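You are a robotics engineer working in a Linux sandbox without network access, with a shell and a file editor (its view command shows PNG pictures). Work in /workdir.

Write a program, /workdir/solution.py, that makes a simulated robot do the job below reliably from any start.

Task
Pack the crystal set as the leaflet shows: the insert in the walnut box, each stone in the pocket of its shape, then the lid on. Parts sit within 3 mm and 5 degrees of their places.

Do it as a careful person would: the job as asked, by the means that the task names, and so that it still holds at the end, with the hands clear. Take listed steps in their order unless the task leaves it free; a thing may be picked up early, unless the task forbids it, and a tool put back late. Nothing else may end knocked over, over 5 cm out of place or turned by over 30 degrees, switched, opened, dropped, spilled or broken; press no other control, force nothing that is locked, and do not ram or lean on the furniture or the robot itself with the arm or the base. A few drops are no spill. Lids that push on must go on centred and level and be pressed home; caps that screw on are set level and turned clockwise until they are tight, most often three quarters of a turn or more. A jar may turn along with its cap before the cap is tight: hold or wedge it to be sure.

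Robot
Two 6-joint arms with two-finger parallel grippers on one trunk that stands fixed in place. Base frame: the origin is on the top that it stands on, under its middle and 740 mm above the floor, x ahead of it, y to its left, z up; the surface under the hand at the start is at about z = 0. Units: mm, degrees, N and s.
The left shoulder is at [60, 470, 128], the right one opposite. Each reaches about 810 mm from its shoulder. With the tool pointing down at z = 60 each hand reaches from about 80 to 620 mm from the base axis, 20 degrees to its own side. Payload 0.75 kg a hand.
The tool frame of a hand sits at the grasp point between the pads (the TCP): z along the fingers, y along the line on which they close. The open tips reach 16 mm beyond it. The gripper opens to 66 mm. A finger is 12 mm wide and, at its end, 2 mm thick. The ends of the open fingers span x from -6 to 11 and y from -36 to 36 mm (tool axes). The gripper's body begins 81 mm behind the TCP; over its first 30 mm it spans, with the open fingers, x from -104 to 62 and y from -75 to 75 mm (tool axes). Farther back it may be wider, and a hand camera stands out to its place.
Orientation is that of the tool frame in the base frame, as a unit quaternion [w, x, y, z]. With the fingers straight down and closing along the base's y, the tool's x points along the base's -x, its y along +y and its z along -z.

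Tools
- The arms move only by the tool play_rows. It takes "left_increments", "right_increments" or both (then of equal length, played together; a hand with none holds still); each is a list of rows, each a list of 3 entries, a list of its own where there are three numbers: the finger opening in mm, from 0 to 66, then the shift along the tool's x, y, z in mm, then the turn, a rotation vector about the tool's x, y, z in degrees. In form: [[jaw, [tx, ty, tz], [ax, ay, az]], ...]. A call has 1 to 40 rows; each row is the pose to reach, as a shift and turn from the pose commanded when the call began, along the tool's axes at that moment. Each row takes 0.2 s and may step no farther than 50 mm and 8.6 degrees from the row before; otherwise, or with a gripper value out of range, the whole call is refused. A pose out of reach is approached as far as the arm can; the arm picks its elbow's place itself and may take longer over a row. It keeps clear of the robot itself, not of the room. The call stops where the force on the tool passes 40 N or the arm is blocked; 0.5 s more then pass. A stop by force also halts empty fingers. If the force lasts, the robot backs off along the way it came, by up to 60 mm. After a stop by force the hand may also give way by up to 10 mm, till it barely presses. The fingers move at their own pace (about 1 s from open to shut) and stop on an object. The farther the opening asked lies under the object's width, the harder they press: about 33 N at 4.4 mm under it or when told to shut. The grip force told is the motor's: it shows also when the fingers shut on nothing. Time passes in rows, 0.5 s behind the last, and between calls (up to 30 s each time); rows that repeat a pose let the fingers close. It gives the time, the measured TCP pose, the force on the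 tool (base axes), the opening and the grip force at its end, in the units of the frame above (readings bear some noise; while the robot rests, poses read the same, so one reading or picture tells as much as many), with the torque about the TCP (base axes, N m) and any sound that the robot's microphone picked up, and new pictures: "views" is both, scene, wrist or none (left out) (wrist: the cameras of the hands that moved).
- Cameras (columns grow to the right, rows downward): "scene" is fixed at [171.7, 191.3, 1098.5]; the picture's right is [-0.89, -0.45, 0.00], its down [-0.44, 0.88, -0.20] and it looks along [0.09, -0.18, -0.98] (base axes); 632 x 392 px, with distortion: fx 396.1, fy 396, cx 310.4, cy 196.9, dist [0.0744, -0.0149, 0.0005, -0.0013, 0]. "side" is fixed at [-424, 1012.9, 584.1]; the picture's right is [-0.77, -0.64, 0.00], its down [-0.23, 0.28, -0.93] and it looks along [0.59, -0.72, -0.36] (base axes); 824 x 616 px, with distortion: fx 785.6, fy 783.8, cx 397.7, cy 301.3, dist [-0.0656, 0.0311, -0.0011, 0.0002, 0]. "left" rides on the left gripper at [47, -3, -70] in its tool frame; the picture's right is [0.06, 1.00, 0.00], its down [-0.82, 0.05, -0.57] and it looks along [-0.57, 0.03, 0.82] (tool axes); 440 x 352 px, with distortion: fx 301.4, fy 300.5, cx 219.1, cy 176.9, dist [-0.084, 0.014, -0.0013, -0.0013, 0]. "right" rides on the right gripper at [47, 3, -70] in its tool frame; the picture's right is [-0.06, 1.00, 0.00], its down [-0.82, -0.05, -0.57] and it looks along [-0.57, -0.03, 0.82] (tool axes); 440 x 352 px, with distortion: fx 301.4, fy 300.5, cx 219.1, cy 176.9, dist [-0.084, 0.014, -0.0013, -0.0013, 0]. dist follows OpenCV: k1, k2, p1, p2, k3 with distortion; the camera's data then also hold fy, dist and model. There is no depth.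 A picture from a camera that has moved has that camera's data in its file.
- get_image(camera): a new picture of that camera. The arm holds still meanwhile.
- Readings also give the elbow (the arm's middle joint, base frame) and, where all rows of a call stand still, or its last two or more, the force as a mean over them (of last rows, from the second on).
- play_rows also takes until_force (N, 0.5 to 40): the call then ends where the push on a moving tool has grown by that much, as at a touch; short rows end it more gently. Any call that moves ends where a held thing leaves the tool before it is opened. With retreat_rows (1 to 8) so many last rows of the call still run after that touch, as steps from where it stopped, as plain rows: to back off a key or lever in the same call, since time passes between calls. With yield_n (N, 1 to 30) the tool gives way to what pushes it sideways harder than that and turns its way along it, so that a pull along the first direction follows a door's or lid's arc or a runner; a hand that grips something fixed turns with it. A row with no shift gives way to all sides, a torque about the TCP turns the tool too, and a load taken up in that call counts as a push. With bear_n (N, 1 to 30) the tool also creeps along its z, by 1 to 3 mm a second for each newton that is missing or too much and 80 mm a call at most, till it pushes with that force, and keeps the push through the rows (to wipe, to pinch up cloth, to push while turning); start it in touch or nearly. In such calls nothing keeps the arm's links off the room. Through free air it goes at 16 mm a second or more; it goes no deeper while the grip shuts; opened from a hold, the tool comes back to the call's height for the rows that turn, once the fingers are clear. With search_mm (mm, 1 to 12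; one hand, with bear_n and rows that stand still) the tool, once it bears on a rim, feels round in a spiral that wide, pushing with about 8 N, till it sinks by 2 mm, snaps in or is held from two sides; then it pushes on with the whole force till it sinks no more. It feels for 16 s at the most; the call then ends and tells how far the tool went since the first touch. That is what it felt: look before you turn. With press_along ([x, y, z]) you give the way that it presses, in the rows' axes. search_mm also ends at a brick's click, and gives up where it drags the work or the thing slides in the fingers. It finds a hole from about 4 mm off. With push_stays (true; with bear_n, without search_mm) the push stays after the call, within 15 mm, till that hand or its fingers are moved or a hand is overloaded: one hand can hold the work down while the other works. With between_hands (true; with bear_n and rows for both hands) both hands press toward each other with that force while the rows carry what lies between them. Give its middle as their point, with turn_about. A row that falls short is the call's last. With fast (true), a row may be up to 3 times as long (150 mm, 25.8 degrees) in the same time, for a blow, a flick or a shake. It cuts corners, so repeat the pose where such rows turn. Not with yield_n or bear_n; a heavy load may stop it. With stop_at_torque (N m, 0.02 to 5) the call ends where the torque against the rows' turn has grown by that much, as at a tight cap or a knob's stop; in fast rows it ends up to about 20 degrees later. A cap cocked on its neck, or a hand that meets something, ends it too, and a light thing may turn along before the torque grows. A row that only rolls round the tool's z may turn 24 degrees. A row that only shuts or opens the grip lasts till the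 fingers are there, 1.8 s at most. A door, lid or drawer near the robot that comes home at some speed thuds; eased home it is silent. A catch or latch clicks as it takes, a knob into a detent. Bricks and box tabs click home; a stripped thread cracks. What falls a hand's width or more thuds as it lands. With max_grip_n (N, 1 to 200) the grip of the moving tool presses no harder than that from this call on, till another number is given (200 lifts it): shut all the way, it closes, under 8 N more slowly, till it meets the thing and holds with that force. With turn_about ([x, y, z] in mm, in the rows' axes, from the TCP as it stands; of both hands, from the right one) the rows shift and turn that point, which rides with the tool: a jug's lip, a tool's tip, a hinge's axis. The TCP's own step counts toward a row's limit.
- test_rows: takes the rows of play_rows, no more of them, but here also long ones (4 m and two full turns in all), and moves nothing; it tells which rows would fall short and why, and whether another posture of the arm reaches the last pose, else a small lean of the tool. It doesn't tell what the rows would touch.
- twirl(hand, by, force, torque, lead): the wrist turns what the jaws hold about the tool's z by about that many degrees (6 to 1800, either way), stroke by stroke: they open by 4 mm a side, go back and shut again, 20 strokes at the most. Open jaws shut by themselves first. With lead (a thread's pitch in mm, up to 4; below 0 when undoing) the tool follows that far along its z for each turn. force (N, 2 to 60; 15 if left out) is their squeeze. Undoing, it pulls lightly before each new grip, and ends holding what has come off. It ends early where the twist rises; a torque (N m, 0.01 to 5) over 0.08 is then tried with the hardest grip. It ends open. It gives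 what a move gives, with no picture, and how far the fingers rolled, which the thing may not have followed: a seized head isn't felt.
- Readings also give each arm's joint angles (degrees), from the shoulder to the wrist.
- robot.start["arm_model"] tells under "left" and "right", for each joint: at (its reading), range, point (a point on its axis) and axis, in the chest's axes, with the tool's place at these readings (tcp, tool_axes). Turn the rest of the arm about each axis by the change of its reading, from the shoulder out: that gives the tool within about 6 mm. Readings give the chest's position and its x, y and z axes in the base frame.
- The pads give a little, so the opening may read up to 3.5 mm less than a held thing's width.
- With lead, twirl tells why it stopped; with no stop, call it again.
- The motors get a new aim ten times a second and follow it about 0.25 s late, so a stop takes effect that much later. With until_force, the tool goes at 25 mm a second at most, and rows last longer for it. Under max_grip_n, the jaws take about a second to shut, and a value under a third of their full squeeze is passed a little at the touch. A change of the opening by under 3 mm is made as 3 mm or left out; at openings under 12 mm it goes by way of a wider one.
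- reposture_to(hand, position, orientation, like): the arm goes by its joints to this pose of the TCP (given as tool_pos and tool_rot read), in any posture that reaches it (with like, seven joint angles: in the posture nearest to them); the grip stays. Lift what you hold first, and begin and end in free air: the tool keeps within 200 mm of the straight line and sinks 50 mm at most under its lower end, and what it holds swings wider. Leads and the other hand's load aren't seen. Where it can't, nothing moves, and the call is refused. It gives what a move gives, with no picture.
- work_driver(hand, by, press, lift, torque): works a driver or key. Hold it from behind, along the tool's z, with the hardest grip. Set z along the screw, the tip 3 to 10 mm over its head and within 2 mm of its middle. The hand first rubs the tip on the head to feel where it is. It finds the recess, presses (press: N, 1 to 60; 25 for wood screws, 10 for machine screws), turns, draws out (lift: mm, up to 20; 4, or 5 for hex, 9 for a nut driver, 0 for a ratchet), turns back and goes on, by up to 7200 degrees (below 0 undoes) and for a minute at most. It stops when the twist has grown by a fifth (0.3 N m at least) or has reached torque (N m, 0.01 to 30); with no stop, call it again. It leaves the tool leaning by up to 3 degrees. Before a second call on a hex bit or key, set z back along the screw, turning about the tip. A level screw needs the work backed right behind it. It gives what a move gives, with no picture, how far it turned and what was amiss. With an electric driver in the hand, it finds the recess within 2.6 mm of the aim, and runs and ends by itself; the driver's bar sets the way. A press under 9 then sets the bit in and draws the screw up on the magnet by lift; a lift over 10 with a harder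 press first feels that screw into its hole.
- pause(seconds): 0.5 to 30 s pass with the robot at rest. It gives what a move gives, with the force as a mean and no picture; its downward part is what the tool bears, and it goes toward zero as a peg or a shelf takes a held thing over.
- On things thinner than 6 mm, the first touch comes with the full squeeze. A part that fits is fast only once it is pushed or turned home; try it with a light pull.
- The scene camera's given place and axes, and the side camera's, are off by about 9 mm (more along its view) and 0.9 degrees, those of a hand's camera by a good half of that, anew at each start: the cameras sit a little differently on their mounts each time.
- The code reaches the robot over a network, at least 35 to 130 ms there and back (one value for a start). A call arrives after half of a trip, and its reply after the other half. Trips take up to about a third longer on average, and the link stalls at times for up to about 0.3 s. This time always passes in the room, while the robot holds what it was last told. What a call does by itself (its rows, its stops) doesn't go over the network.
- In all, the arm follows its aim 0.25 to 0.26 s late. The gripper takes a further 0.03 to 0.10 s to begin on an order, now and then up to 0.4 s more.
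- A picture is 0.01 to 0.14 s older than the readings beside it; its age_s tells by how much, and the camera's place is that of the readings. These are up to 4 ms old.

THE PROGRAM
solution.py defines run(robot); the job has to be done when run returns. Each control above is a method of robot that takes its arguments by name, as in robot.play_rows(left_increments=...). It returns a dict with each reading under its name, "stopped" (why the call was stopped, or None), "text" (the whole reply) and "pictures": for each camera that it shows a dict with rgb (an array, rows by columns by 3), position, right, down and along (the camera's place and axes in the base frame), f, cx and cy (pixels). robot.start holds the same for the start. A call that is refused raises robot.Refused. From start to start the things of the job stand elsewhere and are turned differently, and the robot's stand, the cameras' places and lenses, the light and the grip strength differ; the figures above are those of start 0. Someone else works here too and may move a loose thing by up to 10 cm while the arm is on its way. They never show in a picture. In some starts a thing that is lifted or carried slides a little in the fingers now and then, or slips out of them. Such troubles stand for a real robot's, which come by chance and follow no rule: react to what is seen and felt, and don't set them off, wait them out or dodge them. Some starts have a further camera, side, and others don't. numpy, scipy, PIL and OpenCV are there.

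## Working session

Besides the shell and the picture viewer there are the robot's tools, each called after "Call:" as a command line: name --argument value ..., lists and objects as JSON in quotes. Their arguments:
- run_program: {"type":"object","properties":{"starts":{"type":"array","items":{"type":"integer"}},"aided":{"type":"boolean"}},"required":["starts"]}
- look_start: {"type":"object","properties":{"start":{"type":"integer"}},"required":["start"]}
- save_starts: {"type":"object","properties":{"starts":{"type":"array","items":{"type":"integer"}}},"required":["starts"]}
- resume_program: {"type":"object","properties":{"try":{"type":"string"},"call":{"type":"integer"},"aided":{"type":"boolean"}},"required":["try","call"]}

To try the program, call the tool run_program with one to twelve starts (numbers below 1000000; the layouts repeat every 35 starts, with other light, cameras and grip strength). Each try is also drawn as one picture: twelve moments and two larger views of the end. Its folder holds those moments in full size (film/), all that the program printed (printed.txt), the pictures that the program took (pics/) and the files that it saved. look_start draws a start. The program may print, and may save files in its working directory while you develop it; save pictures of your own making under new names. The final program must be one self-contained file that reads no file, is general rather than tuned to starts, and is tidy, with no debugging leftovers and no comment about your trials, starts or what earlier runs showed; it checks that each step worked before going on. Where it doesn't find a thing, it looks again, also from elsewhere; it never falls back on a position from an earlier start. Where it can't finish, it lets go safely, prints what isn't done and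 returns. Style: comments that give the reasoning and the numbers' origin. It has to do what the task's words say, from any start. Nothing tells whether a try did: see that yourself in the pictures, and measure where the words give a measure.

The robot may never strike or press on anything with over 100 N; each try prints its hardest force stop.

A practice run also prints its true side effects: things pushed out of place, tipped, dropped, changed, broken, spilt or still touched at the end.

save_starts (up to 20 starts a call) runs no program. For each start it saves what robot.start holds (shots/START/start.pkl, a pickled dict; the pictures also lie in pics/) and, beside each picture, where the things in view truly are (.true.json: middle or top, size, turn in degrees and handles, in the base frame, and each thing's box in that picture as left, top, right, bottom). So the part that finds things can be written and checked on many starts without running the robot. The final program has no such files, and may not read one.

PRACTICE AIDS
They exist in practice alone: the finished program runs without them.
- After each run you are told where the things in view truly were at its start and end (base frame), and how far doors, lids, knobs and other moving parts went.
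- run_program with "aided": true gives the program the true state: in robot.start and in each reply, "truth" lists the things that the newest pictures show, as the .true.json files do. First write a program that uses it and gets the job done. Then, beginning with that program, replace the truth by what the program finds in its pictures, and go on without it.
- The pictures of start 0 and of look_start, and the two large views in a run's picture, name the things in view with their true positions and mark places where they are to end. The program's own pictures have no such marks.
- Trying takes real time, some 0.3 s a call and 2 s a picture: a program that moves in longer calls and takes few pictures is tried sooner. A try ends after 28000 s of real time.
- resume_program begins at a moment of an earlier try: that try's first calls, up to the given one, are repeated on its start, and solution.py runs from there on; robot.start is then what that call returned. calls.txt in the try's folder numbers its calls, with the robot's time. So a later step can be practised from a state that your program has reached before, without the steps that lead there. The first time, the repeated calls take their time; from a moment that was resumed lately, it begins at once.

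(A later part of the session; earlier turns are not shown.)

Call:
run_program --starts '[214,328,364,401,437,476]'

```text
start 214: the program ran to its end; ended at 507 s after 341 calls; force stops 0; side effects: none; picture: runs/031_start214/film.png
truly, at the start (base frame, mm): pocket insert middle [270.0, 194.0, 11.0], turned -12.0 degrees; jasper cube middle [394.0, -341.0, 15.0], turned -61.0 degrees; carnelian drop middle [319.0, -287.0, 15.0], turned -6.0 degrees; calcite star middle [273.0, -371.0, 15.0], turned -66.0 degrees; aventurine heart middle [439.0, -257.0, 15.0], turned -111.0 degrees; amazonite oval middle [256.0, -303.0, 15.0], turned -16.0 degrees; lapis diamond middle [333.0, -356.0, 15.0], turned -101.0 degrees; amethyst point middle [379.0, -272.0, 18.0], turned -56.0 degrees; walnut lid middle [437.0, 331.0, 17.0], turned 167.0 degrees; walnut box middle [274.0, -40.0, 10.0], turned -90.0 degrees; leaflet middle [628.0, -40.0, 133.0], turned -90.0 degrees; sorting tray middle [356.0, -314.0, 5.0], turned -76.0 degrees
truly, at the end (base frame, mm): pocket insert middle [276.0, -39.0, 17.0], turned -90.0 degrees; jasper cube middle [276.0, 81.0, 30.0], turned 0.0 degrees; carnelian drop middle [277.0, 42.0, 30.0], turned -90.0 degrees; calcite star middle [276.0, 2.0, 30.0], turned -30.0 degrees; aventurine heart middle [275.0, -40.0, 30.0], turned -90.0 degrees; amazonite oval middle [277.0, -79.0, 30.0], turned -90.0 degrees; lapis diamond middle [276.0, -120.0, 30.0], turned -90.0 degrees; amethyst point middle [276.0, -160.0, 33.0], turned -31.0 degrees; walnut lid middle [277.0, -39.0, 37.0], turned -90.0 degrees; barrel bead middle [258.0, -559.0, 22.0], turned -90.0 degrees; sorting tray middle [356.0, -314.0, 5.0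], turned -76.0 degrees; round bead middle [258.0, -615.0, 19.0], turned -90.0 degrees; bead board middle [314.0, -615.0, 7.0], turned -90.0 degrees; faceted bead middle [370.0, -615.0, 18.0], turned -90.0 degrees; wheel bead middle [258.0, -671.0, 15.0], turned -90.0 degrees; walnut box middle [276.0, -40.0, 10.0], turned -90.0 degrees
The set is packed.

start 328: the program ran to its end; ended at 614 s after 400 calls; force stops 0; side effects: none; picture: runs/031_start328/film.png
truly, at the start (base frame, mm): pocket insert middle [434.0, 388.0, 11.0], turned -174.0 degrees; jasper cube middle [346.0, -259.0, 15.0], turned -51.0 degrees; carnelian drop middle [263.0, -219.0, 15.0], turned 4.0 degrees; calcite star middle [232.0, -310.0, 15.0], turned -56.0 degrees; aventurine heart middle [376.0, -168.0, 15.0], turned -101.0 degrees; amazonite oval middle [203.0, -246.0, 15.0], turned -6.0 degrees; lapis diamond middle [289.0, -285.0, 15.0], turned -91.0 degrees; amethyst point middle [319.0, -194.0, 18.0], turned -46.0 degrees; walnut lid middle [324.0, 127.0, 17.0], turned 97.0 degrees; sorting tray middle [304.0, -239.0, 5.0], turned -66.0 degrees; walnut box middle [224.0, 60.0, 10.0], turned -90.0 degrees; leaflet middle [578.0, 60.0, 133.0], turned -90.0 degrees; barrel bead middle [208.0, -459.0, 22.0], turned -90.0 degrees; faceted bead middle [320.0, -515.0, 18.0], turned -90.0 degrees; bead board middle [264.0, -515.0, 7.0], turned -90.0 degrees; round bead middle [208.0, -515.0, 19.0], turned -90.0 degrees
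truly, at the end (base frame, mm): pocket insert middle [225.0, 58.0, 17.0], turned -90.0 degrees; jasper cube middle [224.0, 178.0, 30.0], turned 0.0 degrees; carnelian drop middle [226.0, 138.0, 30.0], turned -89.0 degrees; calcite star middle [225.0, 99.0, 30.0], turned -30.0 degrees; aventurine heart middle [225.0, 59.0, 30.0], turned -90.0 degrees; amazonite oval middle [225.0, 18.0, 30.0], turned -91.0 degrees; lapis diamond middle [225.0, -21.0, 30.0], turned -90.0 degrees; amethyst point middle [226.0, -62.0, 33.0], turned -30.0 degrees; walnut lid middle [225.0, 57.0, 37.0], turned -90.0 degrees; barrel bead middle [208.0, -459.0, 22.0], turned -90.0 degrees; round bead middle [208.0, -515.0, 19.0], turned -90.0 degrees; wheel bead middle [264.0, -515.0, 15.0], turned -90.0 degrees; faceted bead middle [320.0, -515.0, 18.0], turned -90.0 degrees; bead board middle [264.0, -515.0, 7.0], turned -90.0 degrees; wheel bead middle [264.0, -571.0, 15.0], turned -90.0 degrees; wheel bead middle [208.0, -571.0, 15.0], turned -90.0 degrees
the insert is not where it was; looking again
The set is packed.

start 364: the program ran to its end; ended at 525 s after 343 calls; force stops 0; side effects: none; picture: runs/031_start364/film.png
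truly, at the start (base frame, mm): pocket insert middle [394.0, 40.0, 11.0], turned -75.0 degrees; jasper cube middle [347.0, -408.0, 15.0], turned -78.0 degrees; carnelian drop middle [292.0, -333.0, 15.0], turned -23.0 degrees; calcite star middle [223.0, -400.0, 15.0], turned -83.0 degrees; aventurine heart middle [416.0, -341.0, 15.0], turned -128.0 degrees; amazonite oval middle [227.0, -330.0, 15.0], turned -33.0 degrees; lapis diamond middle [285.0, -404.0, 15.0], turned -118.0 degrees; amethyst point middle [354.0, -338.0, 18.0], turned -73.0 degrees; walnut lid middle [351.0, 361.0, 17.0], turned 48.0 degrees; sorting tray middle [320.0, -371.0, 5.0], turned -93.0 degrees; walnut box middle [274.0, -40.0, 10.0], turned -90.0 degrees; leaflet middle [604.0, -97.0, 133.0], turned -83.0 degrees; barrel bead middle [258.0, -559.0, 22.0], turned -90.0 degrees; faceted bead middle [370.0, -615.0, 18.0], turned -90.0 degrees; wheel bead middle [314.0, -615.0, 15.0], turned -90.0 degrees; bead board middle [314.0, -615.0, 7.0], turned -90.0 degrees
truly, at the end (base frame, mm): pocket insert middle [276.0, -38.0, 17.0], turned -90.0 degrees; jasper cube middle [275.0, 81.0, 30.0], turned 0.0 degrees; carnelian drop middle [277.0, 42.0, 30.0], turned -89.0 degrees; calcite star middle [276.0, 2.0, 30.0], turned -30.0 degrees; aventurine heart middle [275.0, -38.0, 30.0], turned -89.0 degrees; amazonite oval middle [276.0, -77.0, 30.0], turned -90.0 degrees; lapis diamond middle [276.0, -118.0, 30.0], turned -89.0 degrees; amethyst point middle [276.0, -158.0, 33.0], turned -90.0 degrees; walnut lid middle [276.0, -38.0, 37.0], turned -90.0 degrees; sorting tray middle [320.0, -371.0, 5.0], turned -94.0 degrees; barrel bead middle [258.0, -559.0, 22.0], turned -90.0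 degrees; round bead middle [258.0, -615.0, 19.0], turned -90.0 degrees; wheel bead middle [314.0, -615.0, 15.0], turned -90.0 degrees; bead board middle [314.0, -615.0, 7.0], turned -90.0 degrees; faceted bead middle [370.0, -615.0, 18.0], turned -90.0 degrees; wheel bead middle [258.0, -671.0, 15.0], turned -90.0 degrees
The set is packed.

start 401: the program ran to its end; ended at 573 s after 361 calls; force stops 0; side effects: none; picture: runs/031_start401/film.png
truly, at the start (base frame, mm): pocket insert middle [359.0, 33.0, 11.0], turned 92.0 degrees; jasper cube middle [285.0, -301.0, 15.0], turned -65.0 degrees; carnelian drop middle [213.0, -242.0, 15.0], turned -10.0 degrees; calcite star middle [162.0, -324.0, 15.0], turned -70.0 degrees; aventurine heart middle [335.0, -220.0, 15.0], turned -115.0 degrees; amazonite oval middle [149.0, -255.0, 15.0], turned -20.0 degrees; lapis diamond middle [223.0, -313.0, 15.0], turned -105.0 degrees; amethyst point middle [274.0, -232.0, 18.0], turned -60.0 degrees; walnut lid middle [445.0, 351.0, 17.0], turned 18.0 degrees; walnut box middle [274.0, 10.0, 10.0], turned -90.0 degrees; sorting tray middle [249.0, -272.0, 5.0], turned -80.0 degrees; leaflet middle [600.0, -60.0, 133.0], turned -93.0 degrees; barrel bead middle [258.0, -509.0, 22.0], turned -90.0 degrees; round bead middle [258.0, -565.0, 19.0], turned -90.0 degrees; wheel bead middle [314.0, -565.0, 15.0], turned -90.0 degrees
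truly, at the end (base frame, mm): pocket insert middle [274.0, 8.0, 17.0], turned -90.0 degrees; jasper cube middle [274.0, 128.0, 30.0], turned 1.0 degrees; carnelian drop middle [275.0, 87.0, 30.0], turned -90.0 degrees; calcite star middle [273.0, 48.0, 30.0], turned -90.0 degrees; aventurine heart middle [274.0, 8.0, 30.0], turned -90.0 degrees; amazonite oval middle [274.0, -32.0, 30.0], turned -91.0 degrees; lapis diamond middle [275.0, -71.0, 30.0], turned -90.0 degrees; amethyst point middle [273.0, -112.0, 33.0], turned -30.0 degrees; walnut lid middle [275.0, 7.0, 37.0], turned -90.0 degrees; barrel bead middle [258.0, -509.0, 22.0], turned -90.0 degrees; sorting tray middle [249.0, -272.0, 5.0], turned -80.0 degrees; round bead middle [258.0, -565.0, 19.0], turned -90.0 degrees; wheel bead middle [314.0, -565.0, 15.0], turned -90.0 degrees; bead board middle [314.0, -565.0, 7.0], turned -90.0 degrees; faceted bead middle [370.0, -565.0, 18.0], turned -90.0 degrees; wheel bead middle [258.0, -621.0, 15.0], turned -90.0 degrees
the cube is not where it was; looking again
The set is packed.

start 437: the program ran to its end; ended at 494 s after 321 calls; force stops 0; side effects: none; picture: runs/031_start437/film.png
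truly, at the start (base frame, mm): pocket insert middle [185.0, 260.0, 11.0], turned 9.0 degrees; jasper cube middle [312.0, -417.0, 15.0], turned -98.0 degrees; carnelian drop middle [284.0, -328.0, 15.0], turned -43.0 degrees; calcite star middle [197.0, -368.0, 15.0], turned -103.0 degrees; aventurine heart middle [398.0, -377.0, 15.0], turned -148.0 degrees; amazonite oval middle [224.0, -304.0, 15.0], turned -53.0 degrees; lapis diamond middle [254.0, -392.0, 15.0], turned -138.0 degrees; amethyst point middle [341.0, -353.0, 18.0], turned -93.0 degrees; walnut lid middle [384.0, 390.0, 17.0], turned -12.0 degrees; leaflet middle [521.0, -9.0, 133.0], turned -89.0 degrees; walnut box middle [224.0, -40.0, 10.0], turned -90.0 degrees; sorting tray middle [298.0, -373.0, 5.0], turned -113.0 degrees; barrel bead middle [208.0, -559.0, 22.0], turned -90.0 degrees
truly, at the end (base frame, mm): pocket insert middle [225.0, -39.0, 17.0], turned -90.0 degrees; jasper cube middle [225.0, 80.0, 30.0], turned 1.0 degrees; carnelian drop middle [227.0, 41.0, 30.0], turned -90.0 degrees; calcite star middle [225.0, 1.0, 30.0], turned -89.0 degrees; aventurine heart middle [225.0, -39.0, 30.0], turned -90.0 degrees; amazonite oval middle [225.0, -79.0, 30.0], turned -90.0 degrees; lapis diamond middle [225.0, -119.0, 30.0], turned -90.0 degrees; amethyst point middle [225.0, -160.0, 33.0], turned -31.0 degrees; walnut lid middle [225.0, -39.0, 37.0], turned -90.0 degrees; sorting tray middle [298.0, -373.0, 5.0], turned -113.0 degrees; barrel bead middle [208.0, -559.0, 22.0], turned -90.0 degrees; wheel bead middle [264.0, -615.0, 15.0], turned -90.0 degrees; bead board middle [264.0, -615.0, 7.0], turned -90.0 degrees; faceted bead middle [320.0, -615.0, 18.0], turned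 -90.0 degrees; wheel bead middle [208.0, -671.0, 15.0], turned -90.0 degrees; wheel bead middle [264.0, -671.0, 15.0], turned -90.0 degrees
The set is packed.

start 476: the program ran to its end; ended at 610 s after 388 calls; force stops 0; side effects: none; picture: runs/031_start476/film.png
truly, at the start (base frame, mm): pocket insert middle [283.0, 208.0, 11.0], turned 4.0 degrees; jasper cube middle [345.0, -341.0, 15.0], turned -84.0 degrees; carnelian drop middle [298.0, -261.0, 15.0], turned -29.0 degrees; calcite star middle [222.0, -320.0, 15.0], turned -89.0 degrees; aventurine heart middle [420.0, -282.0, 15.0], turned -134.0 degrees; amazonite oval middle [233.0, -251.0, 15.0], turned -39.0 degrees; lapis diamond middle [283.0, -330.0, 15.0], turned -124.0 degrees; amethyst point middle [358.0, -272.0, 18.0], turned -79.0 degrees; walnut lid middle [349.0, 425.0, 17.0], turned 145.0 degrees; walnut box middle [274.0, 10.0, 10.0], turned -90.0 degrees; sorting tray middle [321.0, -301.0, 5.0], turned -99.0 degrees; leaflet middle [601.0, -31.0, 133.0], turned -84.0 degrees; barrel bead middle [258.0, -509.0, 22.0], turned -90.0 degrees
truly, at the end (base frame, mm): pocket insert middle [276.0, 9.0, 17.0], turned -90.0 degrees; jasper cube middle [274.0, 130.0, 30.0], turned 0.0 degrees; carnelian drop middle [277.0, 90.0, 30.0], turned -90.0 degrees; calcite star middle [275.0, 49.0, 30.0], turned -90.0 degrees; aventurine heart middle [275.0, 10.0, 30.0], turned -90.0 degrees; amazonite oval middle [275.0, -31.0, 30.0], turned -91.0 degrees; lapis diamond middle [276.0, -70.0, 30.0], turned -90.0 degrees; amethyst point middle [277.0, -111.0, 33.0], turned -90.0 degrees; walnut lid middle [276.0, 9.0, 37.0], turned -90.0 degrees; barrel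 bead middle [258.0, -509.0, 22.0], turned -90.0 degrees; sorting tray middle [321.0, -301.0, 5.0], turned -99.0 degrees; round bead middle [258.0, -565.0, 19.0], turned -90.0 degrees; wheel bead middle [314.0, -565.0, 15.0], turned -90.0 degrees; bead board middle [314.0, -565.0, 7.0], turned -90.0 degrees; faceted bead middle [370.0, -565.0, 18.0], turned -90.0 degrees; wheel bead middle [258.0, -621.0, 15.0], turned -90.0 degrees
The set is packed.
```

```bash
cd /workdir && md5sum solution.py final2.py runs/031_start476/solution.py && ls runs | tail -8
```

```text
c5e23e4ff1bcb3b0decc3af77215b0b8  solution.py
c5e23e4ff1bcb3b0decc3af77215b0b8  final2.py
c5e23e4ff1bcb3b0decc3af77215b0b8  runs/031_start476/solution.py
030_start179
030_start254
031_start214
031_start328
031_start364
031_start401
031_start437
031_start476
```

Call:
run_program --starts '[508,544,580,617,653,689]'

```text
start 508: the program ran to its end; ended at 538 s after 337 calls; force stops 0; side effects: none; picture: runs/032_start508/film.png
truly, at the start (base frame, mm): pocket insert middle [394.0, 42.0, 11.0], turned -110.0 degrees; jasper cube middle [410.0, -340.0, 15.0], turned -75.0 degrees; carnelian drop middle [350.0, -269.0, 15.0], turned -20.0 degrees; calcite star middle [285.0, -340.0, 15.0], turned -80.0 degrees; aventurine heart middle [474.0, -269.0, 15.0], turned -125.0 degrees; amazonite oval middle [285.0, -270.0, 15.0], turned -30.0 degrees; lapis diamond middle [347.0, -340.0, 15.0], turned -115.0 degrees; amethyst point middle [412.0, -270.0, 18.0], turned -70.0 degrees; walnut lid middle [369.0, 365.0, 17.0], turned -5.0 degrees; sorting tray middle [380.0, -305.0, 5.0], turned -90.0 degrees; walnut box middle [274.0, -40.0, 10.0], turned -90.0 degrees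; leaflet middle [632.0, -69.0, 133.0], turned -90.0 degrees; faceted bead middle [370.0, -615.0, 18.0], turned -90.0 degrees; bead board middle [314.0, -615.0, 7.0], turned -90.0 degrees
truly, at the end (base frame, mm): pocket insert middle [275.0, -39.0, 17.0], turned -90.0 degrees; jasper cube middle [276.0, 81.0, 29.0], turned 1.0 degrees; carnelian drop middle [277.0, 41.0, 29.0], turned -90.0 degrees; calcite star middle [276.0, 2.0, 29.0], turned -30.0 degrees; aventurine heart middle [275.0, -39.0, 29.0], turned -90.0 degrees; amazonite oval middle [275.0, -78.0, 29.0], turned -91.0 degrees; lapis diamond middle [275.0, -119.0, 29.0], turned -90.0 degrees; amethyst point middle [275.0, -158.0, 33.0], turned -91.0 degrees; walnut lid middle [276.0, -39.0, 37.0], turned -90.0 degrees; barrel bead middle [258.0, -559.0, 22.0], turned -90.0 degrees; sorting tray middle [380.0, -305.0, 5.0], turned -90.0 degrees; wheel bead middle [314.0, -615.0, 15.0], turned -90.0 degrees; bead board middle [314.0, -615.0, 7.0], turned -90.0 degrees; faceted bead middle [370.0, -615.0, 18.0], turned -90.0 degrees; walnut box middle [276.0, -39.0, 10.0], turned -90.0 degrees
the drop is not where it was; looking again
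The set is packed.

start 544: the program ran to its end; ended at 606 s after 368 calls; force stops 0; side effects: none; picture: runs/032_start544/film.png
truly, at the start (base frame, mm): pocket insert middle [402.0, 219.0, 11.0], turned 7.0 degrees; jasper cube middle [280.0, -325.0, 15.0], turned -77.0 degrees; carnelian drop middle [223.0, -252.0, 15.0], turned -22.0 degrees; calcite star middle [155.0, -320.0, 15.0], turned -82.0 degrees; aventurine heart middle [347.0, -258.0, 15.0], turned -127.0 degrees; amazonite oval middle [158.0, -250.0, 15.0], turned -32.0 degrees; lapis diamond middle [217.0, -323.0, 15.0], turned -117.0 degrees; amethyst point middle [285.0, -256.0, 18.0], turned -72.0 degrees; walnut lid middle [306.0, 313.0, 17.0], turned 178.0 degrees; walnut box middle [274.0, 10.0, 10.0], turned -90.0 degrees; sorting tray middle [251.0, -289.0, 5.0], turned -92.0 degrees; leaflet middle [573.0, -60.0, 133.0], turned -98.0 degrees; barrel bead middle [258.0, -509.0, 22.0], turned -90.0 degrees; faceted bead middle [370.0, -565.0, 18.0], turned -90.0 degrees; wheel bead middle [314.0, -565.0, 15.0], turned -90.0 degrees; bead board middle [314.0, -565.0, 7.0], turned -90.0 degrees
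truly, at the end (base frame, mm): pocket insert middle [276.0, 10.0, 17.0], turned -90.0 degrees; jasper cube middle [277.0, 130.0, 29.0], turned -1.0 degrees; carnelian drop middle [277.0, 90.0, 29.0], turned -91.0 degrees; calcite star middle [277.0, 51.0, 29.0], turned -90.0 degrees; aventurine heart middle [276.0, 11.0, 29.0], turned -90.0 degrees; amazonite oval middle [276.0, -30.0, 29.0], turned -90.0 degrees; lapis diamond middle [276.0, -69.0, 29.0], turned -90.0 degrees; amethyst point middle [276.0, -110.0, 33.0], turned -29.0 degrees; walnut lid middle [276.0, 10.0, 37.0], turned -90.0 degrees; barrel bead middle [258.0, -509.0, 22.0], turned -90.0 degrees; sorting tray middle [251.0, -289.0, 5.0], turned -92.0 degrees; round bead middle [258.0, -565.0, 19.0], turned -90.0 degrees; wheel bead middle [314.0, -565.0, 15.0], turned -90.0 degrees; bead board middle [314.0, -565.0, 7.0], turned -90.0 degrees; faceted bead middle [370.0, -565.0, 18.0], turned -90.0 degrees; wheel bead middle [258.0, -621.0, 15.0], turned -90.0 degrees
the cube is not where it was; looking again
The set is packed.

start 580: the program ran to its end; ended at 653 s after 442 calls; force stops 0; side effects: none; picture: runs/032_start580/film.png
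truly, at the start (base frame, mm): pocket insert middle [382.0, 332.0, 11.0], turned 2.0 degrees; jasper cube middle [304.0, -261.0, 15.0], turned -70.0 degrees; carnelian drop middle [239.0, -195.0, 15.0], turned -15.0 degrees; calcite star middle [180.0, -271.0, 15.0], turned -75.0 degrees; aventurine heart middle [363.0, -185.0, 15.0], turned -120.0 degrees; amazonite oval middle [174.0, -201.0, 15.0], turned -25.0 degrees; lapis diamond middle [241.0, -266.0, 15.0], turned -110.0 degrees; amethyst point middle [301.0, -191.0, 18.0], turned -65.0 degrees; walnut lid middle [388.0, 515.0, 17.0], turned -126.0 degrees; walnut box middle [274.0, 110.0, 10.0], turned -90.0 degrees; leaflet middle [539.0, 40.0, 133.0], turned -89.0 degrees; sorting tray middle [272.0, -228.0, 5.0], turned -85.0 degrees; barrel bead middle [258.0, -409.0, 22.0], turned -90.0 degrees
truly, at the end (base frame, mm): pocket insert middle [276.0, 110.0, 17.0], turned -90.0 degrees; jasper cube middle [275.0, 229.0, 30.0], turned 0.0 degrees; carnelian drop middle [277.0, 189.0, 30.0], turned -90.0 degrees; calcite star middle [276.0, 151.0, 30.0], turned -30.0 degrees; aventurine heart middle [276.0, 110.0, 30.0], turned -90.0 degrees; amazonite oval middle [276.0, 71.0, 30.0], turned -90.0 degrees; lapis diamond middle [276.0, 30.0, 30.0], turned -90.0 degrees; amethyst point middle [277.0, -10.0, 33.0], turned -30.0 degrees; walnut lid middle [276.0, 110.0, 37.0], turned -90.0 degrees; barrel bead middle [258.0, -409.0, 22.0], turned -90.0 degrees; round bead middle [258.0, -465.0, 19.0], turned -90.0 degrees; wheel bead middle [314.0, -465.0, 15.0], turned -90.0 degrees; wheel bead middle [258.0, -521.0, 15.0], turned -90.0 degrees; bead board middle [314.0, -465.0, 7.0], turned -90.0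 degrees; wheel bead middle [314.0, -521.0, 15.0], turned -90.0 degrees; faceted bead middle [370.0, -465.0, 18.0], turned -90.0 degrees
The set is packed.

start 617: the program ran to its end; ended at 530 s after 346 calls; force stops 0; side effects: none; picture: runs/032_start617/film.png
truly, at the start (base frame, mm): pocket insert middle [345.0, 7.0, 11.0], turned -80.0 degrees; jasper cube middle [290.0, -282.0, 15.0], turned -74.0 degrees; carnelian drop middle [229.0, -212.0, 15.0], turned -19.0 degrees; calcite star middle [165.0, -285.0, 15.0], turned -79.0 degrees; aventurine heart middle [353.0, -210.0, 15.0], turned -124.0 degrees; amazonite oval middle [163.0, -215.0, 15.0], turned -29.0 degrees; lapis diamond middle [227.0, -283.0, 15.0], turned -114.0 degrees; amethyst point middle [290.0, -212.0, 18.0], turned -69.0 degrees; walnut lid middle [339.0, 383.0, 17.0], turned -133.0 degrees; sorting tray middle [259.0, -248.0, 5.0], turned -89.0 degrees; walnut box middle [224.0, 10.0, 10.0], turned -90.0 degrees; leaflet middle [578.0, 10.0, 133.0], turned -90.0 degrees; barrel bead middle [208.0, -509.0, 22.0], turned -90.0 degrees; faceted bead middle [320.0, -565.0, 18.0], turned -90.0 degrees; wheel bead middle [264.0, -565.0, 15.0], turned -90.0 degrees; bead board middle [264.0, -565.0, 7.0], turned -90.0 degrees
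truly, at the end (base frame, mm): pocket insert middle [225.0, 8.0, 17.0], turned -90.0 degrees; jasper cube middle [225.0, 128.0, 30.0], turned 0.0 degrees; carnelian drop middle [226.0, 88.0, 30.0], turned -90.0 degrees; calcite star middle [225.0, 48.0, 30.0], turned -89.0 degrees; aventurine heart middle [224.0, 8.0, 30.0], turned -91.0 degrees; amazonite oval middle [224.0, -32.0, 30.0], turned -92.0 degrees; lapis diamond middle [225.0, -72.0, 30.0], turned -90.0 degrees; amethyst point middle [225.0, -112.0, 33.0], turned -31.0 degrees; walnut lid middle [225.0, 8.0, 37.0], turned -90.0 degrees; barrel bead middle [208.0, -509.0, 22.0], turned -90.0 degrees; round bead middle [208.0, -565.0, 19.0], turned -90.0 degrees; wheel bead middle [264.0, -565.0, 15.0], turned -90.0 degrees; sorting tray middle [259.0, -248.0, 5.0], turned -89.0 degrees; bead board middle [264.0, -565.0, 7.0], turned -90.0 degrees; faceted bead middle [320.0, -565.0, 18.0], turned -90.0 degrees; wheel bead middle [208.0, -621.0, 15.0], turned -90.0 degrees
The set is packed.

start 653: the program ran to its end; ended at 672 s after 434 calls; force stops 0; side effects: none; picture: runs/032_start653/film.png
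truly, at the start (base frame, mm): pocket insert middle [405.0, 361.0, 11.0], turned -7.0 degrees; jasper cube middle [275.0, -280.0, 15.0], turned -93.0 degrees; carnelian drop middle [241.0, -193.0, 15.0], turned -38.0 degrees; calcite star middle [156.0, -240.0, 15.0], turned -98.0 degrees; aventurine heart middle [358.0, -233.0, 15.0], turned -143.0 degrees; amazonite oval middle [179.0, -174.0, 15.0], turned -48.0 degrees; lapis diamond middle [215.0, -260.0, 15.0], turned -133.0 degrees; amethyst point middle [299.0, -214.0, 18.0], turned -88.0 degrees; walnut lid middle [373.0, 450.0, 17.0], turned -1.0 degrees; walnut box middle [274.0, 110.0, 10.0], turned -90.0 degrees; sorting tray middle [258.0, -237.0, 5.0], turned -108.0 degrees; leaflet middle [576.0, 69.0, 133.0], turned -96.0 degrees; barrel bead middle [258.0, -409.0, 22.0], turned -90.0 degrees; faceted bead middle [370.0, -465.0, 18.0], turned -90.0 degrees; wheel bead middle [314.0, -465.0, 15.0], turned -90.0 degrees; round bead middle [258.0, -465.0, 19.0], turned -90.0 degrees
truly, at the end (base frame, mm): pocket insert middle [276.0, 110.0, 17.0], turned -90.0 degrees; jasper cube middle [276.0, 230.0, 30.0], turned -1.0 degrees; carnelian drop middle [277.0, 190.0, 30.0], turned -90.0 degrees; calcite star middle [276.0, 151.0, 30.0], turned -90.0 degrees; aventurine heart middle [276.0, 109.0, 30.0], turned -90.0 degrees; amazonite oval middle [276.0, 71.0, 30.0], turned 89.0 degrees; lapis diamond middle [276.0, 31.0, 29.0], turned -90.0 degrees; amethyst point middle [276.0, -9.0, 33.0], turned -30.0 degrees; walnut lid middle [276.0, 111.0, 37.0], turned -90.0 degrees; barrel bead middle [258.0, -409.0, 22.0], turned -90.0 degrees; round bead middle [258.0, -465.0, 19.0], turned -90.0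 degrees; wheel bead middle [314.0, -465.0, 15.0], turned -90.0 degrees; bead board middle [314.0, -465.0, 7.0], turned -90.0 degrees; wheel bead middle [258.0, -521.0, 15.0], turned -90.0 degrees; faceted bead middle [370.0, -465.0, 18.0], turned -90.0 degrees; wheel bead middle [314.0, -521.0, 15.0], turned -90.0 degrees
The set is packed.

start 689: the program ran to its end; ended at 652 s after 416 calls; force stops 0; side effects: none; picture: runs/032_start689/film.png
truly, at the start (base frame, mm): pocket insert middle [254.0, 286.0, 11.0], turned 169.0 degrees; jasper cube middle [302.0, -315.0, 15.0], turned -70.0 degrees; carnelian drop middle [237.0, -249.0, 15.0], turned -15.0 degrees; calcite star middle [178.0, -326.0, 15.0], turned -75.0 degrees; aventurine heart middle [360.0, -239.0, 15.0], turned -120.0 degrees; amazonite oval middle [172.0, -256.0, 15.0], turned -25.0 degrees; lapis diamond middle [240.0, -320.0, 15.0], turned -110.0 degrees; amethyst point middle [298.0, -245.0, 18.0], turned -65.0 degrees; walnut lid middle [425.0, 415.0, 17.0], turned -172.0 degrees; walnut box middle [274.0, 10.0, 10.0], turned -90.0 degrees; leaflet middle [554.0, -73.0, 133.0], turned -98.0 degrees; sorting tray middle [270.0, -283.0, 5.0], turned -85.0 degrees; barrel bead middle [258.0, -509.0, 22.0], turned -90.0 degrees; wheel bead middle [314.0, -565.0, 15.0], turned -90.0 degrees
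truly, at the end (base frame, mm): pocket insert middle [275.0, 10.0, 17.0], turned -90.0 degrees; jasper cube middle [274.0, 131.0, 30.0], turned 0.0 degrees; carnelian drop middle [276.0, 90.0, 30.0], turned -90.0 degrees; calcite star middle [274.0, 51.0, 30.0], turned -90.0 degrees; aventurine heart middle [274.0, 11.0, 30.0], turned -88.0 degrees; amazonite oval middle [274.0, -30.0, 30.0], turned -90.0 degrees; lapis diamond middle [274.0, -70.0, 30.0], turned -90.0 degrees; amethyst point middle [275.0, -110.0, 33.0], turned -29.0 degrees; walnut lid middle [275.0, 10.0, 37.0], turned -90.0 degrees; barrel bead middle [258.0, -509.0, 22.0], turned -90.0 degrees; sorting tray middle [270.0, -283.0, 5.0], turned -85.0 degrees; round bead middle [258.0, -565.0, 19.0], turned -90.0 degrees; wheel bead middle [314.0, -565.0, 15.0], turned -90.0 degrees; bead board middle [314.0, -565.0, 7.0], turned -90.0 degrees; faceted bead middle [370.0, -565.0, 18.0], turned -90.0 degrees; wheel bead middle [258.0, -621.0, 15.0], turned -90.0 degrees
the cube has slipped out of the fingers; looking again
The set is packed.
```

Call:
run_program --starts '[700,750,795,831,867,903]'

```text
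start 700: the program ran to its end; ended at 661 s after 391 calls; force stops 0; side effects: none; picture: runs/033_start700/film.png
truly, at the start (base frame, mm): pocket insert middle [369.0, 217.0, 11.0], turned -8.0 degrees; jasper cube middle [342.0, -324.0, 15.0], turned -48.0 degrees; carnelian drop middle [257.0, -288.0, 15.0], turned 7.0 degrees; calcite star middle [231.0, -380.0, 15.0], turned -53.0 degrees; aventurine heart middle [367.0, -232.0, 15.0], turned -98.0 degrees; amazonite oval middle [199.0, -318.0, 15.0], turned -3.0 degrees; lapis diamond middle [286.0, -352.0, 15.0], turned -88.0 degrees; amethyst point middle [312.0, -261.0, 18.0], turned -43.0 degrees; walnut lid middle [518.0, 392.0, 17.0], turned -147.0 degrees; walnut box middle [274.0, 10.0, 10.0], turned -90.0 degrees; sorting tray middle [299.0, -306.0, 5.0], turned -63.0 degrees; leaflet middle [628.0, 10.0, 133.0], turned -90.0 degrees; barrel bead middle [258.0, -509.0, 22.0], turned -90.0 degrees; round bead middle [258.0, -565.0, 19.0], turned -90.0 degrees; bead board middle [314.0, -565.0, 7.0], turned -90.0 degrees; faceted bead middle [370.0, -621.0, 18.0], turned -90.0 degrees
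truly, at the end (base frame, mm): pocket insert middle [276.0, 10.0, 17.0], turned -90.0 degrees; jasper cube middle [276.0, 129.0, 30.0], turned 0.0 degrees; carnelian drop middle [277.0, 91.0, 30.0], turned -90.0 degrees; calcite star middle [275.0, 49.0, 30.0], turned -30.0 degrees; aventurine heart middle [276.0, 10.0, 30.0], turned -90.0 degrees; amazonite oval middle [275.0, -30.0, 30.0], turned -90.0 degrees; lapis diamond middle [275.0, -70.0, 30.0], turned -90.0 degrees; amethyst point middle [276.0, -109.0, 33.0], turned -30.0 degrees; walnut lid middle [276.0, 11.0, 37.0], turned -90.0 degrees; barrel bead middle [258.0, -509.0, 22.0], turned -90.0 degrees; sorting tray middle [299.0, -306.0, 5.0], turned -63.0 degrees; round bead middle [258.0, -565.0, 19.0], turned -90.0 degrees; wheel bead middle [314.0, -565.0, 15.0], turned -90.0 degrees; bead board middle [314.0, -565.0, 7.0], turned -90.0 degrees; faceted bead middle [370.0, -565.0, 18.0], turned -90.0 degrees; wheel bead middle [258.0, -621.0, 15.0], turned -90.0 degrees
The set is packed.

start 750: the program ran to its end; ended at 693 s after 432 calls; force stops 0; side effects: none; picture: runs/033_start750/film.png
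truly, at the start (base frame, mm): pocket insert middle [261.0, 349.0, 11.0], turned 2.0 degrees; jasper cube middle [313.0, -191.0, 15.0], turned -77.0 degrees; carnelian drop middle [256.0, -118.0, 15.0], turned -22.0 degrees; calcite star middle [188.0, -186.0, 15.0], turned -82.0 degrees; aventurine heart middle [379.0, -123.0, 15.0], turned -127.0 degrees; amazonite oval middle [190.0, -116.0, 15.0], turned -32.0 degrees; lapis diamond middle [250.0, -189.0, 15.0], turned -117.0 degrees; amethyst point middle [317.0, -121.0, 18.0], turned -72.0 degrees; walnut lid middle [290.0, 524.0, 17.0], turned 131.0 degrees; leaflet middle [560.0, -9.0, 133.0], turned -88.0 degrees; sorting tray middle [284.0, -155.0, 5.0], turned -92.0 degrees; walnut box middle [224.0, 110.0, 10.0], turned -90.0 degrees
truly, at the end (base frame, mm): pocket insert middle [226.0, 111.0, 17.0], turned -90.0 degrees; jasper cube middle [227.0, 230.0, 29.0], turned 1.0 degrees; carnelian drop middle [227.0, 190.0, 29.0], turned -90.0 degrees; calcite star middle [226.0, 151.0, 29.0], turned -30.0 degrees; aventurine heart middle [225.0, 111.0, 29.0], turned -90.0 degrees; amazonite oval middle [226.0, 71.0, 29.0], turned -88.0 degrees; lapis diamond middle [226.0, 31.0, 29.0], turned -90.0 degrees; amethyst point middle [225.0, -9.0, 33.0], turned -29.0 degrees; walnut lid middle [227.0, 111.0, 37.0], turned -90.0 degrees; barrel bead middle [208.0, -409.0, 22.0], turned -90.0 degrees; round bead middle [208.0, -465.0, 19.0], turned -90.0 degrees; wheel bead middle [264.0, -465.0, 15.0], turned -90.0 degrees; bead board middle [264.0, -465.0, 7.0], turned -90.0 degrees; faceted bead middle [320.0, -465.0, 18.0], turned -90.0 degrees; wheel bead middle [208.0, -521.0, 15.0], turned -90.0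 degrees; wheel bead middle [264.0, -521.0, 15.0], turned -90.0 degrees
The set is packed.

start 795: the program ran to its end; ended at 595 s after 372 calls; force stops 0; side effects: none; picture: runs/033_start795/film.png
truly, at the start (base frame, mm): pocket insert middle [471.0, 170.0, 11.0], turned -90.0 degrees; jasper cube middle [325.0, -318.0, 15.0], turned -79.0 degrees; carnelian drop middle [270.0, -244.0, 15.0], turned -24.0 degrees; calcite star middle [200.0, -310.0, 15.0], turned -84.0 degrees; aventurine heart middle [394.0, -252.0, 15.0], turned -129.0 degrees; amazonite oval middle [205.0, -240.0, 15.0], turned -34.0 degrees; lapis diamond middle [262.0, -314.0, 15.0], turned -119.0 degrees; amethyst point middle [332.0, -249.0, 18.0], turned -74.0 degrees; walnut lid middle [324.0, 452.0, 17.0], turned -161.0 degrees; walnut box middle [274.0, 10.0, 10.0], turned -90.0 degrees; sorting tray middle [297.0, -282.0, 5.0], turned -94.0 degrees; leaflet middle [617.0, -4.0, 133.0], turned -90.0 degrees; barrel bead middle [258.0, -509.0, 22.0], turned -90.0 degrees; faceted bead middle [370.0, -565.0, 18.0], turned -90.0 degrees; wheel bead middle [314.0, -565.0, 15.0], turned -90.0 degrees; round bead middle [258.0, -565.0, 19.0], turned -90.0 degrees
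truly, at the end (base frame, mm): pocket insert middle [276.0, 8.0, 17.0], turned -90.0 degrees; jasper cube middle [277.0, 127.0, 29.0], turned 0.0 degrees; carnelian drop middle [278.0, 88.0, 29.0], turned -90.0 degrees; calcite star middle [277.0, 48.0, 29.0], turned -89.0 degrees; aventurine heart middle [275.0, 9.0, 29.0], turned -91.0 degrees; amazonite oval middle [276.0, -32.0, 29.0], turned -92.0 degrees; lapis diamond middle [276.0, -72.0, 29.0], turned -90.0 degrees; amethyst point middle [275.0, -112.0, 33.0], turned -90.0 degrees; walnut lid middle [277.0, 7.0, 37.0], turned -90.0 degrees; barrel bead middle [258.0, -509.0, 22.0], turned -90.0 degrees; sorting tray middle [298.0, -282.0, 5.0], turned -94.0 degrees; round bead middle [258.0, -565.0, 19.0], turned -90.0 degrees; wheel bead middle [314.0, -565.0, 15.0], turned -90.0 degrees; bead board middle [314.0, -565.0, 7.0], turned -90.0 degrees; faceted bead middle [370.0, -565.0, 18.0], turned -90.0 degrees; wheel bead middle [258.0, -621.0, 15.0], turned -90.0 degrees
The set is packed.

start 831: the program ran to its end; ended at 677 s after 419 calls; force stops 0; side effects: none; picture: runs/033_start831/film.png
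truly, at the start (base frame, mm): pocket insert middle [351.0, 125.0, 11.0], turned 94.0 degrees; jasper cube middle [279.0, -257.0, 15.0], turned -60.0 degrees; carnelian drop middle [203.0, -204.0, 15.0], turned -5.0 degrees; calcite star middle [158.0, -289.0, 15.0], turned -65.0 degrees; aventurine heart middle [323.0, -172.0, 15.0], turned -110.0 degrees; amazonite oval middle [140.0, -221.0, 15.0], turned -15.0 degrees; lapis diamond middle [218.0, -273.0, 15.0], turned -100.0 degrees; amethyst point middle [263.0, -189.0, 18.0], turned -55.0 degrees; walnut lid middle [468.0, 402.0, 17.0], turned -14.0 degrees; walnut box middle [274.0, 110.0, 10.0], turned -90.0 degrees; sorting tray middle [241.0, -231.0, 5.0], turned -75.0 degrees; leaflet middle [593.0, 86.0, 133.0], turned -91.0 degrees; barrel bead middle [258.0, -409.0, 22.0], turned -90.0 degrees; faceted bead middle [370.0, -465.0, 18.0], turned -90.0 degrees; bead board middle [314.0, -465.0, 7.0], turned -90.0 degrees; faceted bead middle [370.0, -521.0, 18.0], turned -90.0 degrees
truly, at the end (base frame, mm): pocket insert middle [276.0, 110.0, 17.0], turned -90.0 degrees; jasper cube middle [276.0, 229.0, 29.0], turned 0.0 degrees; carnelian drop middle [277.0, 189.0, 29.0], turned -91.0 degrees; calcite star middle [276.0, 150.0, 29.0], turned -30.0 degrees; aventurine heart middle [275.0, 110.0, 29.0], turned -90.0 degrees; amazonite oval middle [276.0, 71.0, 30.0], turned -91.0 degrees; lapis diamond middle [275.0, 30.0, 30.0], turned -90.0 degrees; amethyst point middle [275.0, -11.0, 33.0], turned -30.0 degrees; walnut lid middle [275.0, 110.0, 37.0], turned -90.0 degrees; barrel bead middle [258.0, -409.0, 22.0], turned -90.0 degrees; round bead middle [258.0, -465.0, 19.0], turned -90.0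 degrees; wheel bead middle [314.0, -465.0, 15.0], turned -90.0 degrees; wheel bead middle [258.0, -521.0, 15.0], turned -90.0 degrees; bead board middle [314.0, -465.0, 7.0], turned -90.0 degrees; wheel bead middle [314.0, -521.0, 15.0], turned -90.0 degrees; faceted bead middle [370.0, -465.0, 18.0], turned -90.0 degrees
the insert has slipped out of the fingers; looking again
The set is packed.

start 867: the program ran to its end; ended at 582 s after 391 calls; force stops 0; side effects: none; picture: runs/033_start867/film.png
truly, at the start (base frame, mm): pocket insert middle [383.0, 220.0, 11.0], turned -3.0 degrees; jasper cube middle [305.0, -370.0, 15.0], turned -92.0 degrees; carnelian drop middle [269.0, -285.0, 15.0], turned -37.0 degrees; calcite star middle [186.0, -333.0, 15.0], turned -97.0 degrees; aventurine heart middle [387.0, -322.0, 15.0], turned -142.0 degrees; amazonite oval middle [207.0, -266.0, 15.0], turned -47.0 degrees; lapis diamond middle [245.0, -351.0, 15.0], turned -132.0 degrees; amethyst point middle [328.0, -304.0, 18.0], turned -87.0 degrees; walnut lid middle [416.0, 373.0, 17.0], turned -29.0 degrees; walnut box middle [274.0, 10.0, 10.0], turned -90.0 degrees; leaflet middle [584.0, -63.0, 133.0], turned -93.0 degrees; sorting tray middle [287.0, -328.0, 5.0], turned -107.0 degrees; barrel bead middle [258.0, -509.0, 22.0], turned -90.0 degrees
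truly, at the end (base frame, mm): pocket insert middle [276.0, 10.0, 17.0], turned -90.0 degrees; jasper cube middle [276.0, 129.0, 30.0], turned 0.0 degrees; carnelian drop middle [277.0, 90.0, 30.0], turned -89.0 degrees; calcite star middle [276.0, 50.0, 30.0], turned -90.0 degrees; aventurine heart middle [275.0, 10.0, 30.0], turned -90.0 degrees; amazonite oval middle [275.0, -31.0, 30.0], turned -90.0 degrees; lapis diamond middle [277.0, -70.0, 30.0], turned -90.0 degrees; amethyst point middle [275.0, -110.0, 33.0], turned -90.0 degrees; walnut lid middle [277.0, 9.0, 37.0], turned -90.0 degrees; barrel bead middle [258.0, -509.0, 22.0], turned -90.0 degrees; sorting tray middle [287.0, -328.0, 5.0], turned -107.0 degrees; round bead middle [258.0, -565.0, 19.0], turned -90.0 degrees; wheel bead middle [314.0, -565.0, 15.0], turned -90.0 degrees; bead board middle [314.0, -565.0, 7.0], turned -90.0 degrees; faceted bead middle [370.0, -565.0, 18.0], turned -90.0 degrees; wheel bead middle [258.0, -621.0, 15.0], turned -90.0 degrees
The set is packed.

start 903: the program ran to its end; ended at 621 s after 395 calls; force stops 0; side effects: none; picture: runs/033_start903/film.png
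truly, at the start (base frame, mm): pocket insert middle [350.0, 75.0, 11.0], turned 80.0 degrees; jasper cube middle [282.0, -296.0, 15.0], turned -64.0 degrees; carnelian drop middle [210.0, -237.0, 15.0], turned -9.0 degrees; calcite star middle [159.0, -319.0, 15.0], turned -69.0 degrees; aventurine heart middle [331.0, -214.0, 15.0], turned -114.0 degrees; amazonite oval middle [146.0, -251.0, 15.0], turned -19.0 degrees; lapis diamond middle [220.0, -308.0, 15.0], turned -104.0 degrees; amethyst point middle [270.0, -227.0, 18.0], turned -59.0 degrees; walnut lid middle [501.0, 397.0, 17.0], turned 2.0 degrees; walnut box middle [224.0, 60.0, 10.0], turned -90.0 degrees; leaflet middle [573.0, 69.0, 133.0], turned -93.0 degrees; sorting tray middle [245.0, -267.0, 5.0], turned -79.0 degrees; barrel bead middle [208.0, -459.0, 22.0], turned -90.0 degrees; faceted bead middle [320.0, -515.0, 18.0], turned -90.0 degrees; wheel bead middle [264.0, -515.0, 15.0], turned -90.0 degrees; round bead middle [208.0, -515.0, 19.0], turned -90.0 degrees
truly, at the end (base frame, mm): pocket insert middle [226.0, 59.0, 17.0], turned -90.0 degrees; jasper cube middle [225.0, 180.0, 30.0], turned 90.0 degrees; carnelian drop middle [227.0, 140.0, 30.0], turned -89.0 degrees; calcite star middle [226.0, 99.0, 30.0], turned -90.0 degrees; aventurine heart middle [225.0, 60.0, 30.0], turned -89.0 degrees; amazonite oval middle [226.0, 20.0, 30.0], turned -90.0 degrees; lapis diamond middle [226.0, -20.0, 30.0], turned -90.0 degrees; amethyst point middle [227.0, -60.0, 33.0], turned -30.0 degrees; walnut lid middle [226.0, 59.0, 37.0], turned -90.0 degrees; barrel bead middle [208.0, -459.0, 22.0], turned -90.0 degrees; round bead middle [208.0, -515.0, 19.0], turned -90.0 degrees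; wheel bead middle [264.0, -515.0, 15.0], turned -90.0 degrees; faceted bead middle [320.0, -515.0, 18.0], turned -90.0 degrees; bead board middle [264.0, -515.0, 7.0], turned -90.0 degrees; sorting tray middle [245.0, -267.0, 5.0], turned -79.0 degrees; wheel bead middle [264.0, -571.0, 15.0], turned -90.0 degrees
The set is packed.
```

```bash
cd /workdir && md5sum solution.py final2.py runs/033_start903/solution.py
```

```text
c5e23e4ff1bcb3b0decc3af77215b0b8  solution.py
c5e23e4ff1bcb3b0decc3af77215b0b8  final2.py
c5e23e4ff1bcb3b0decc3af77215b0b8  runs/033_start903/solution.py
```

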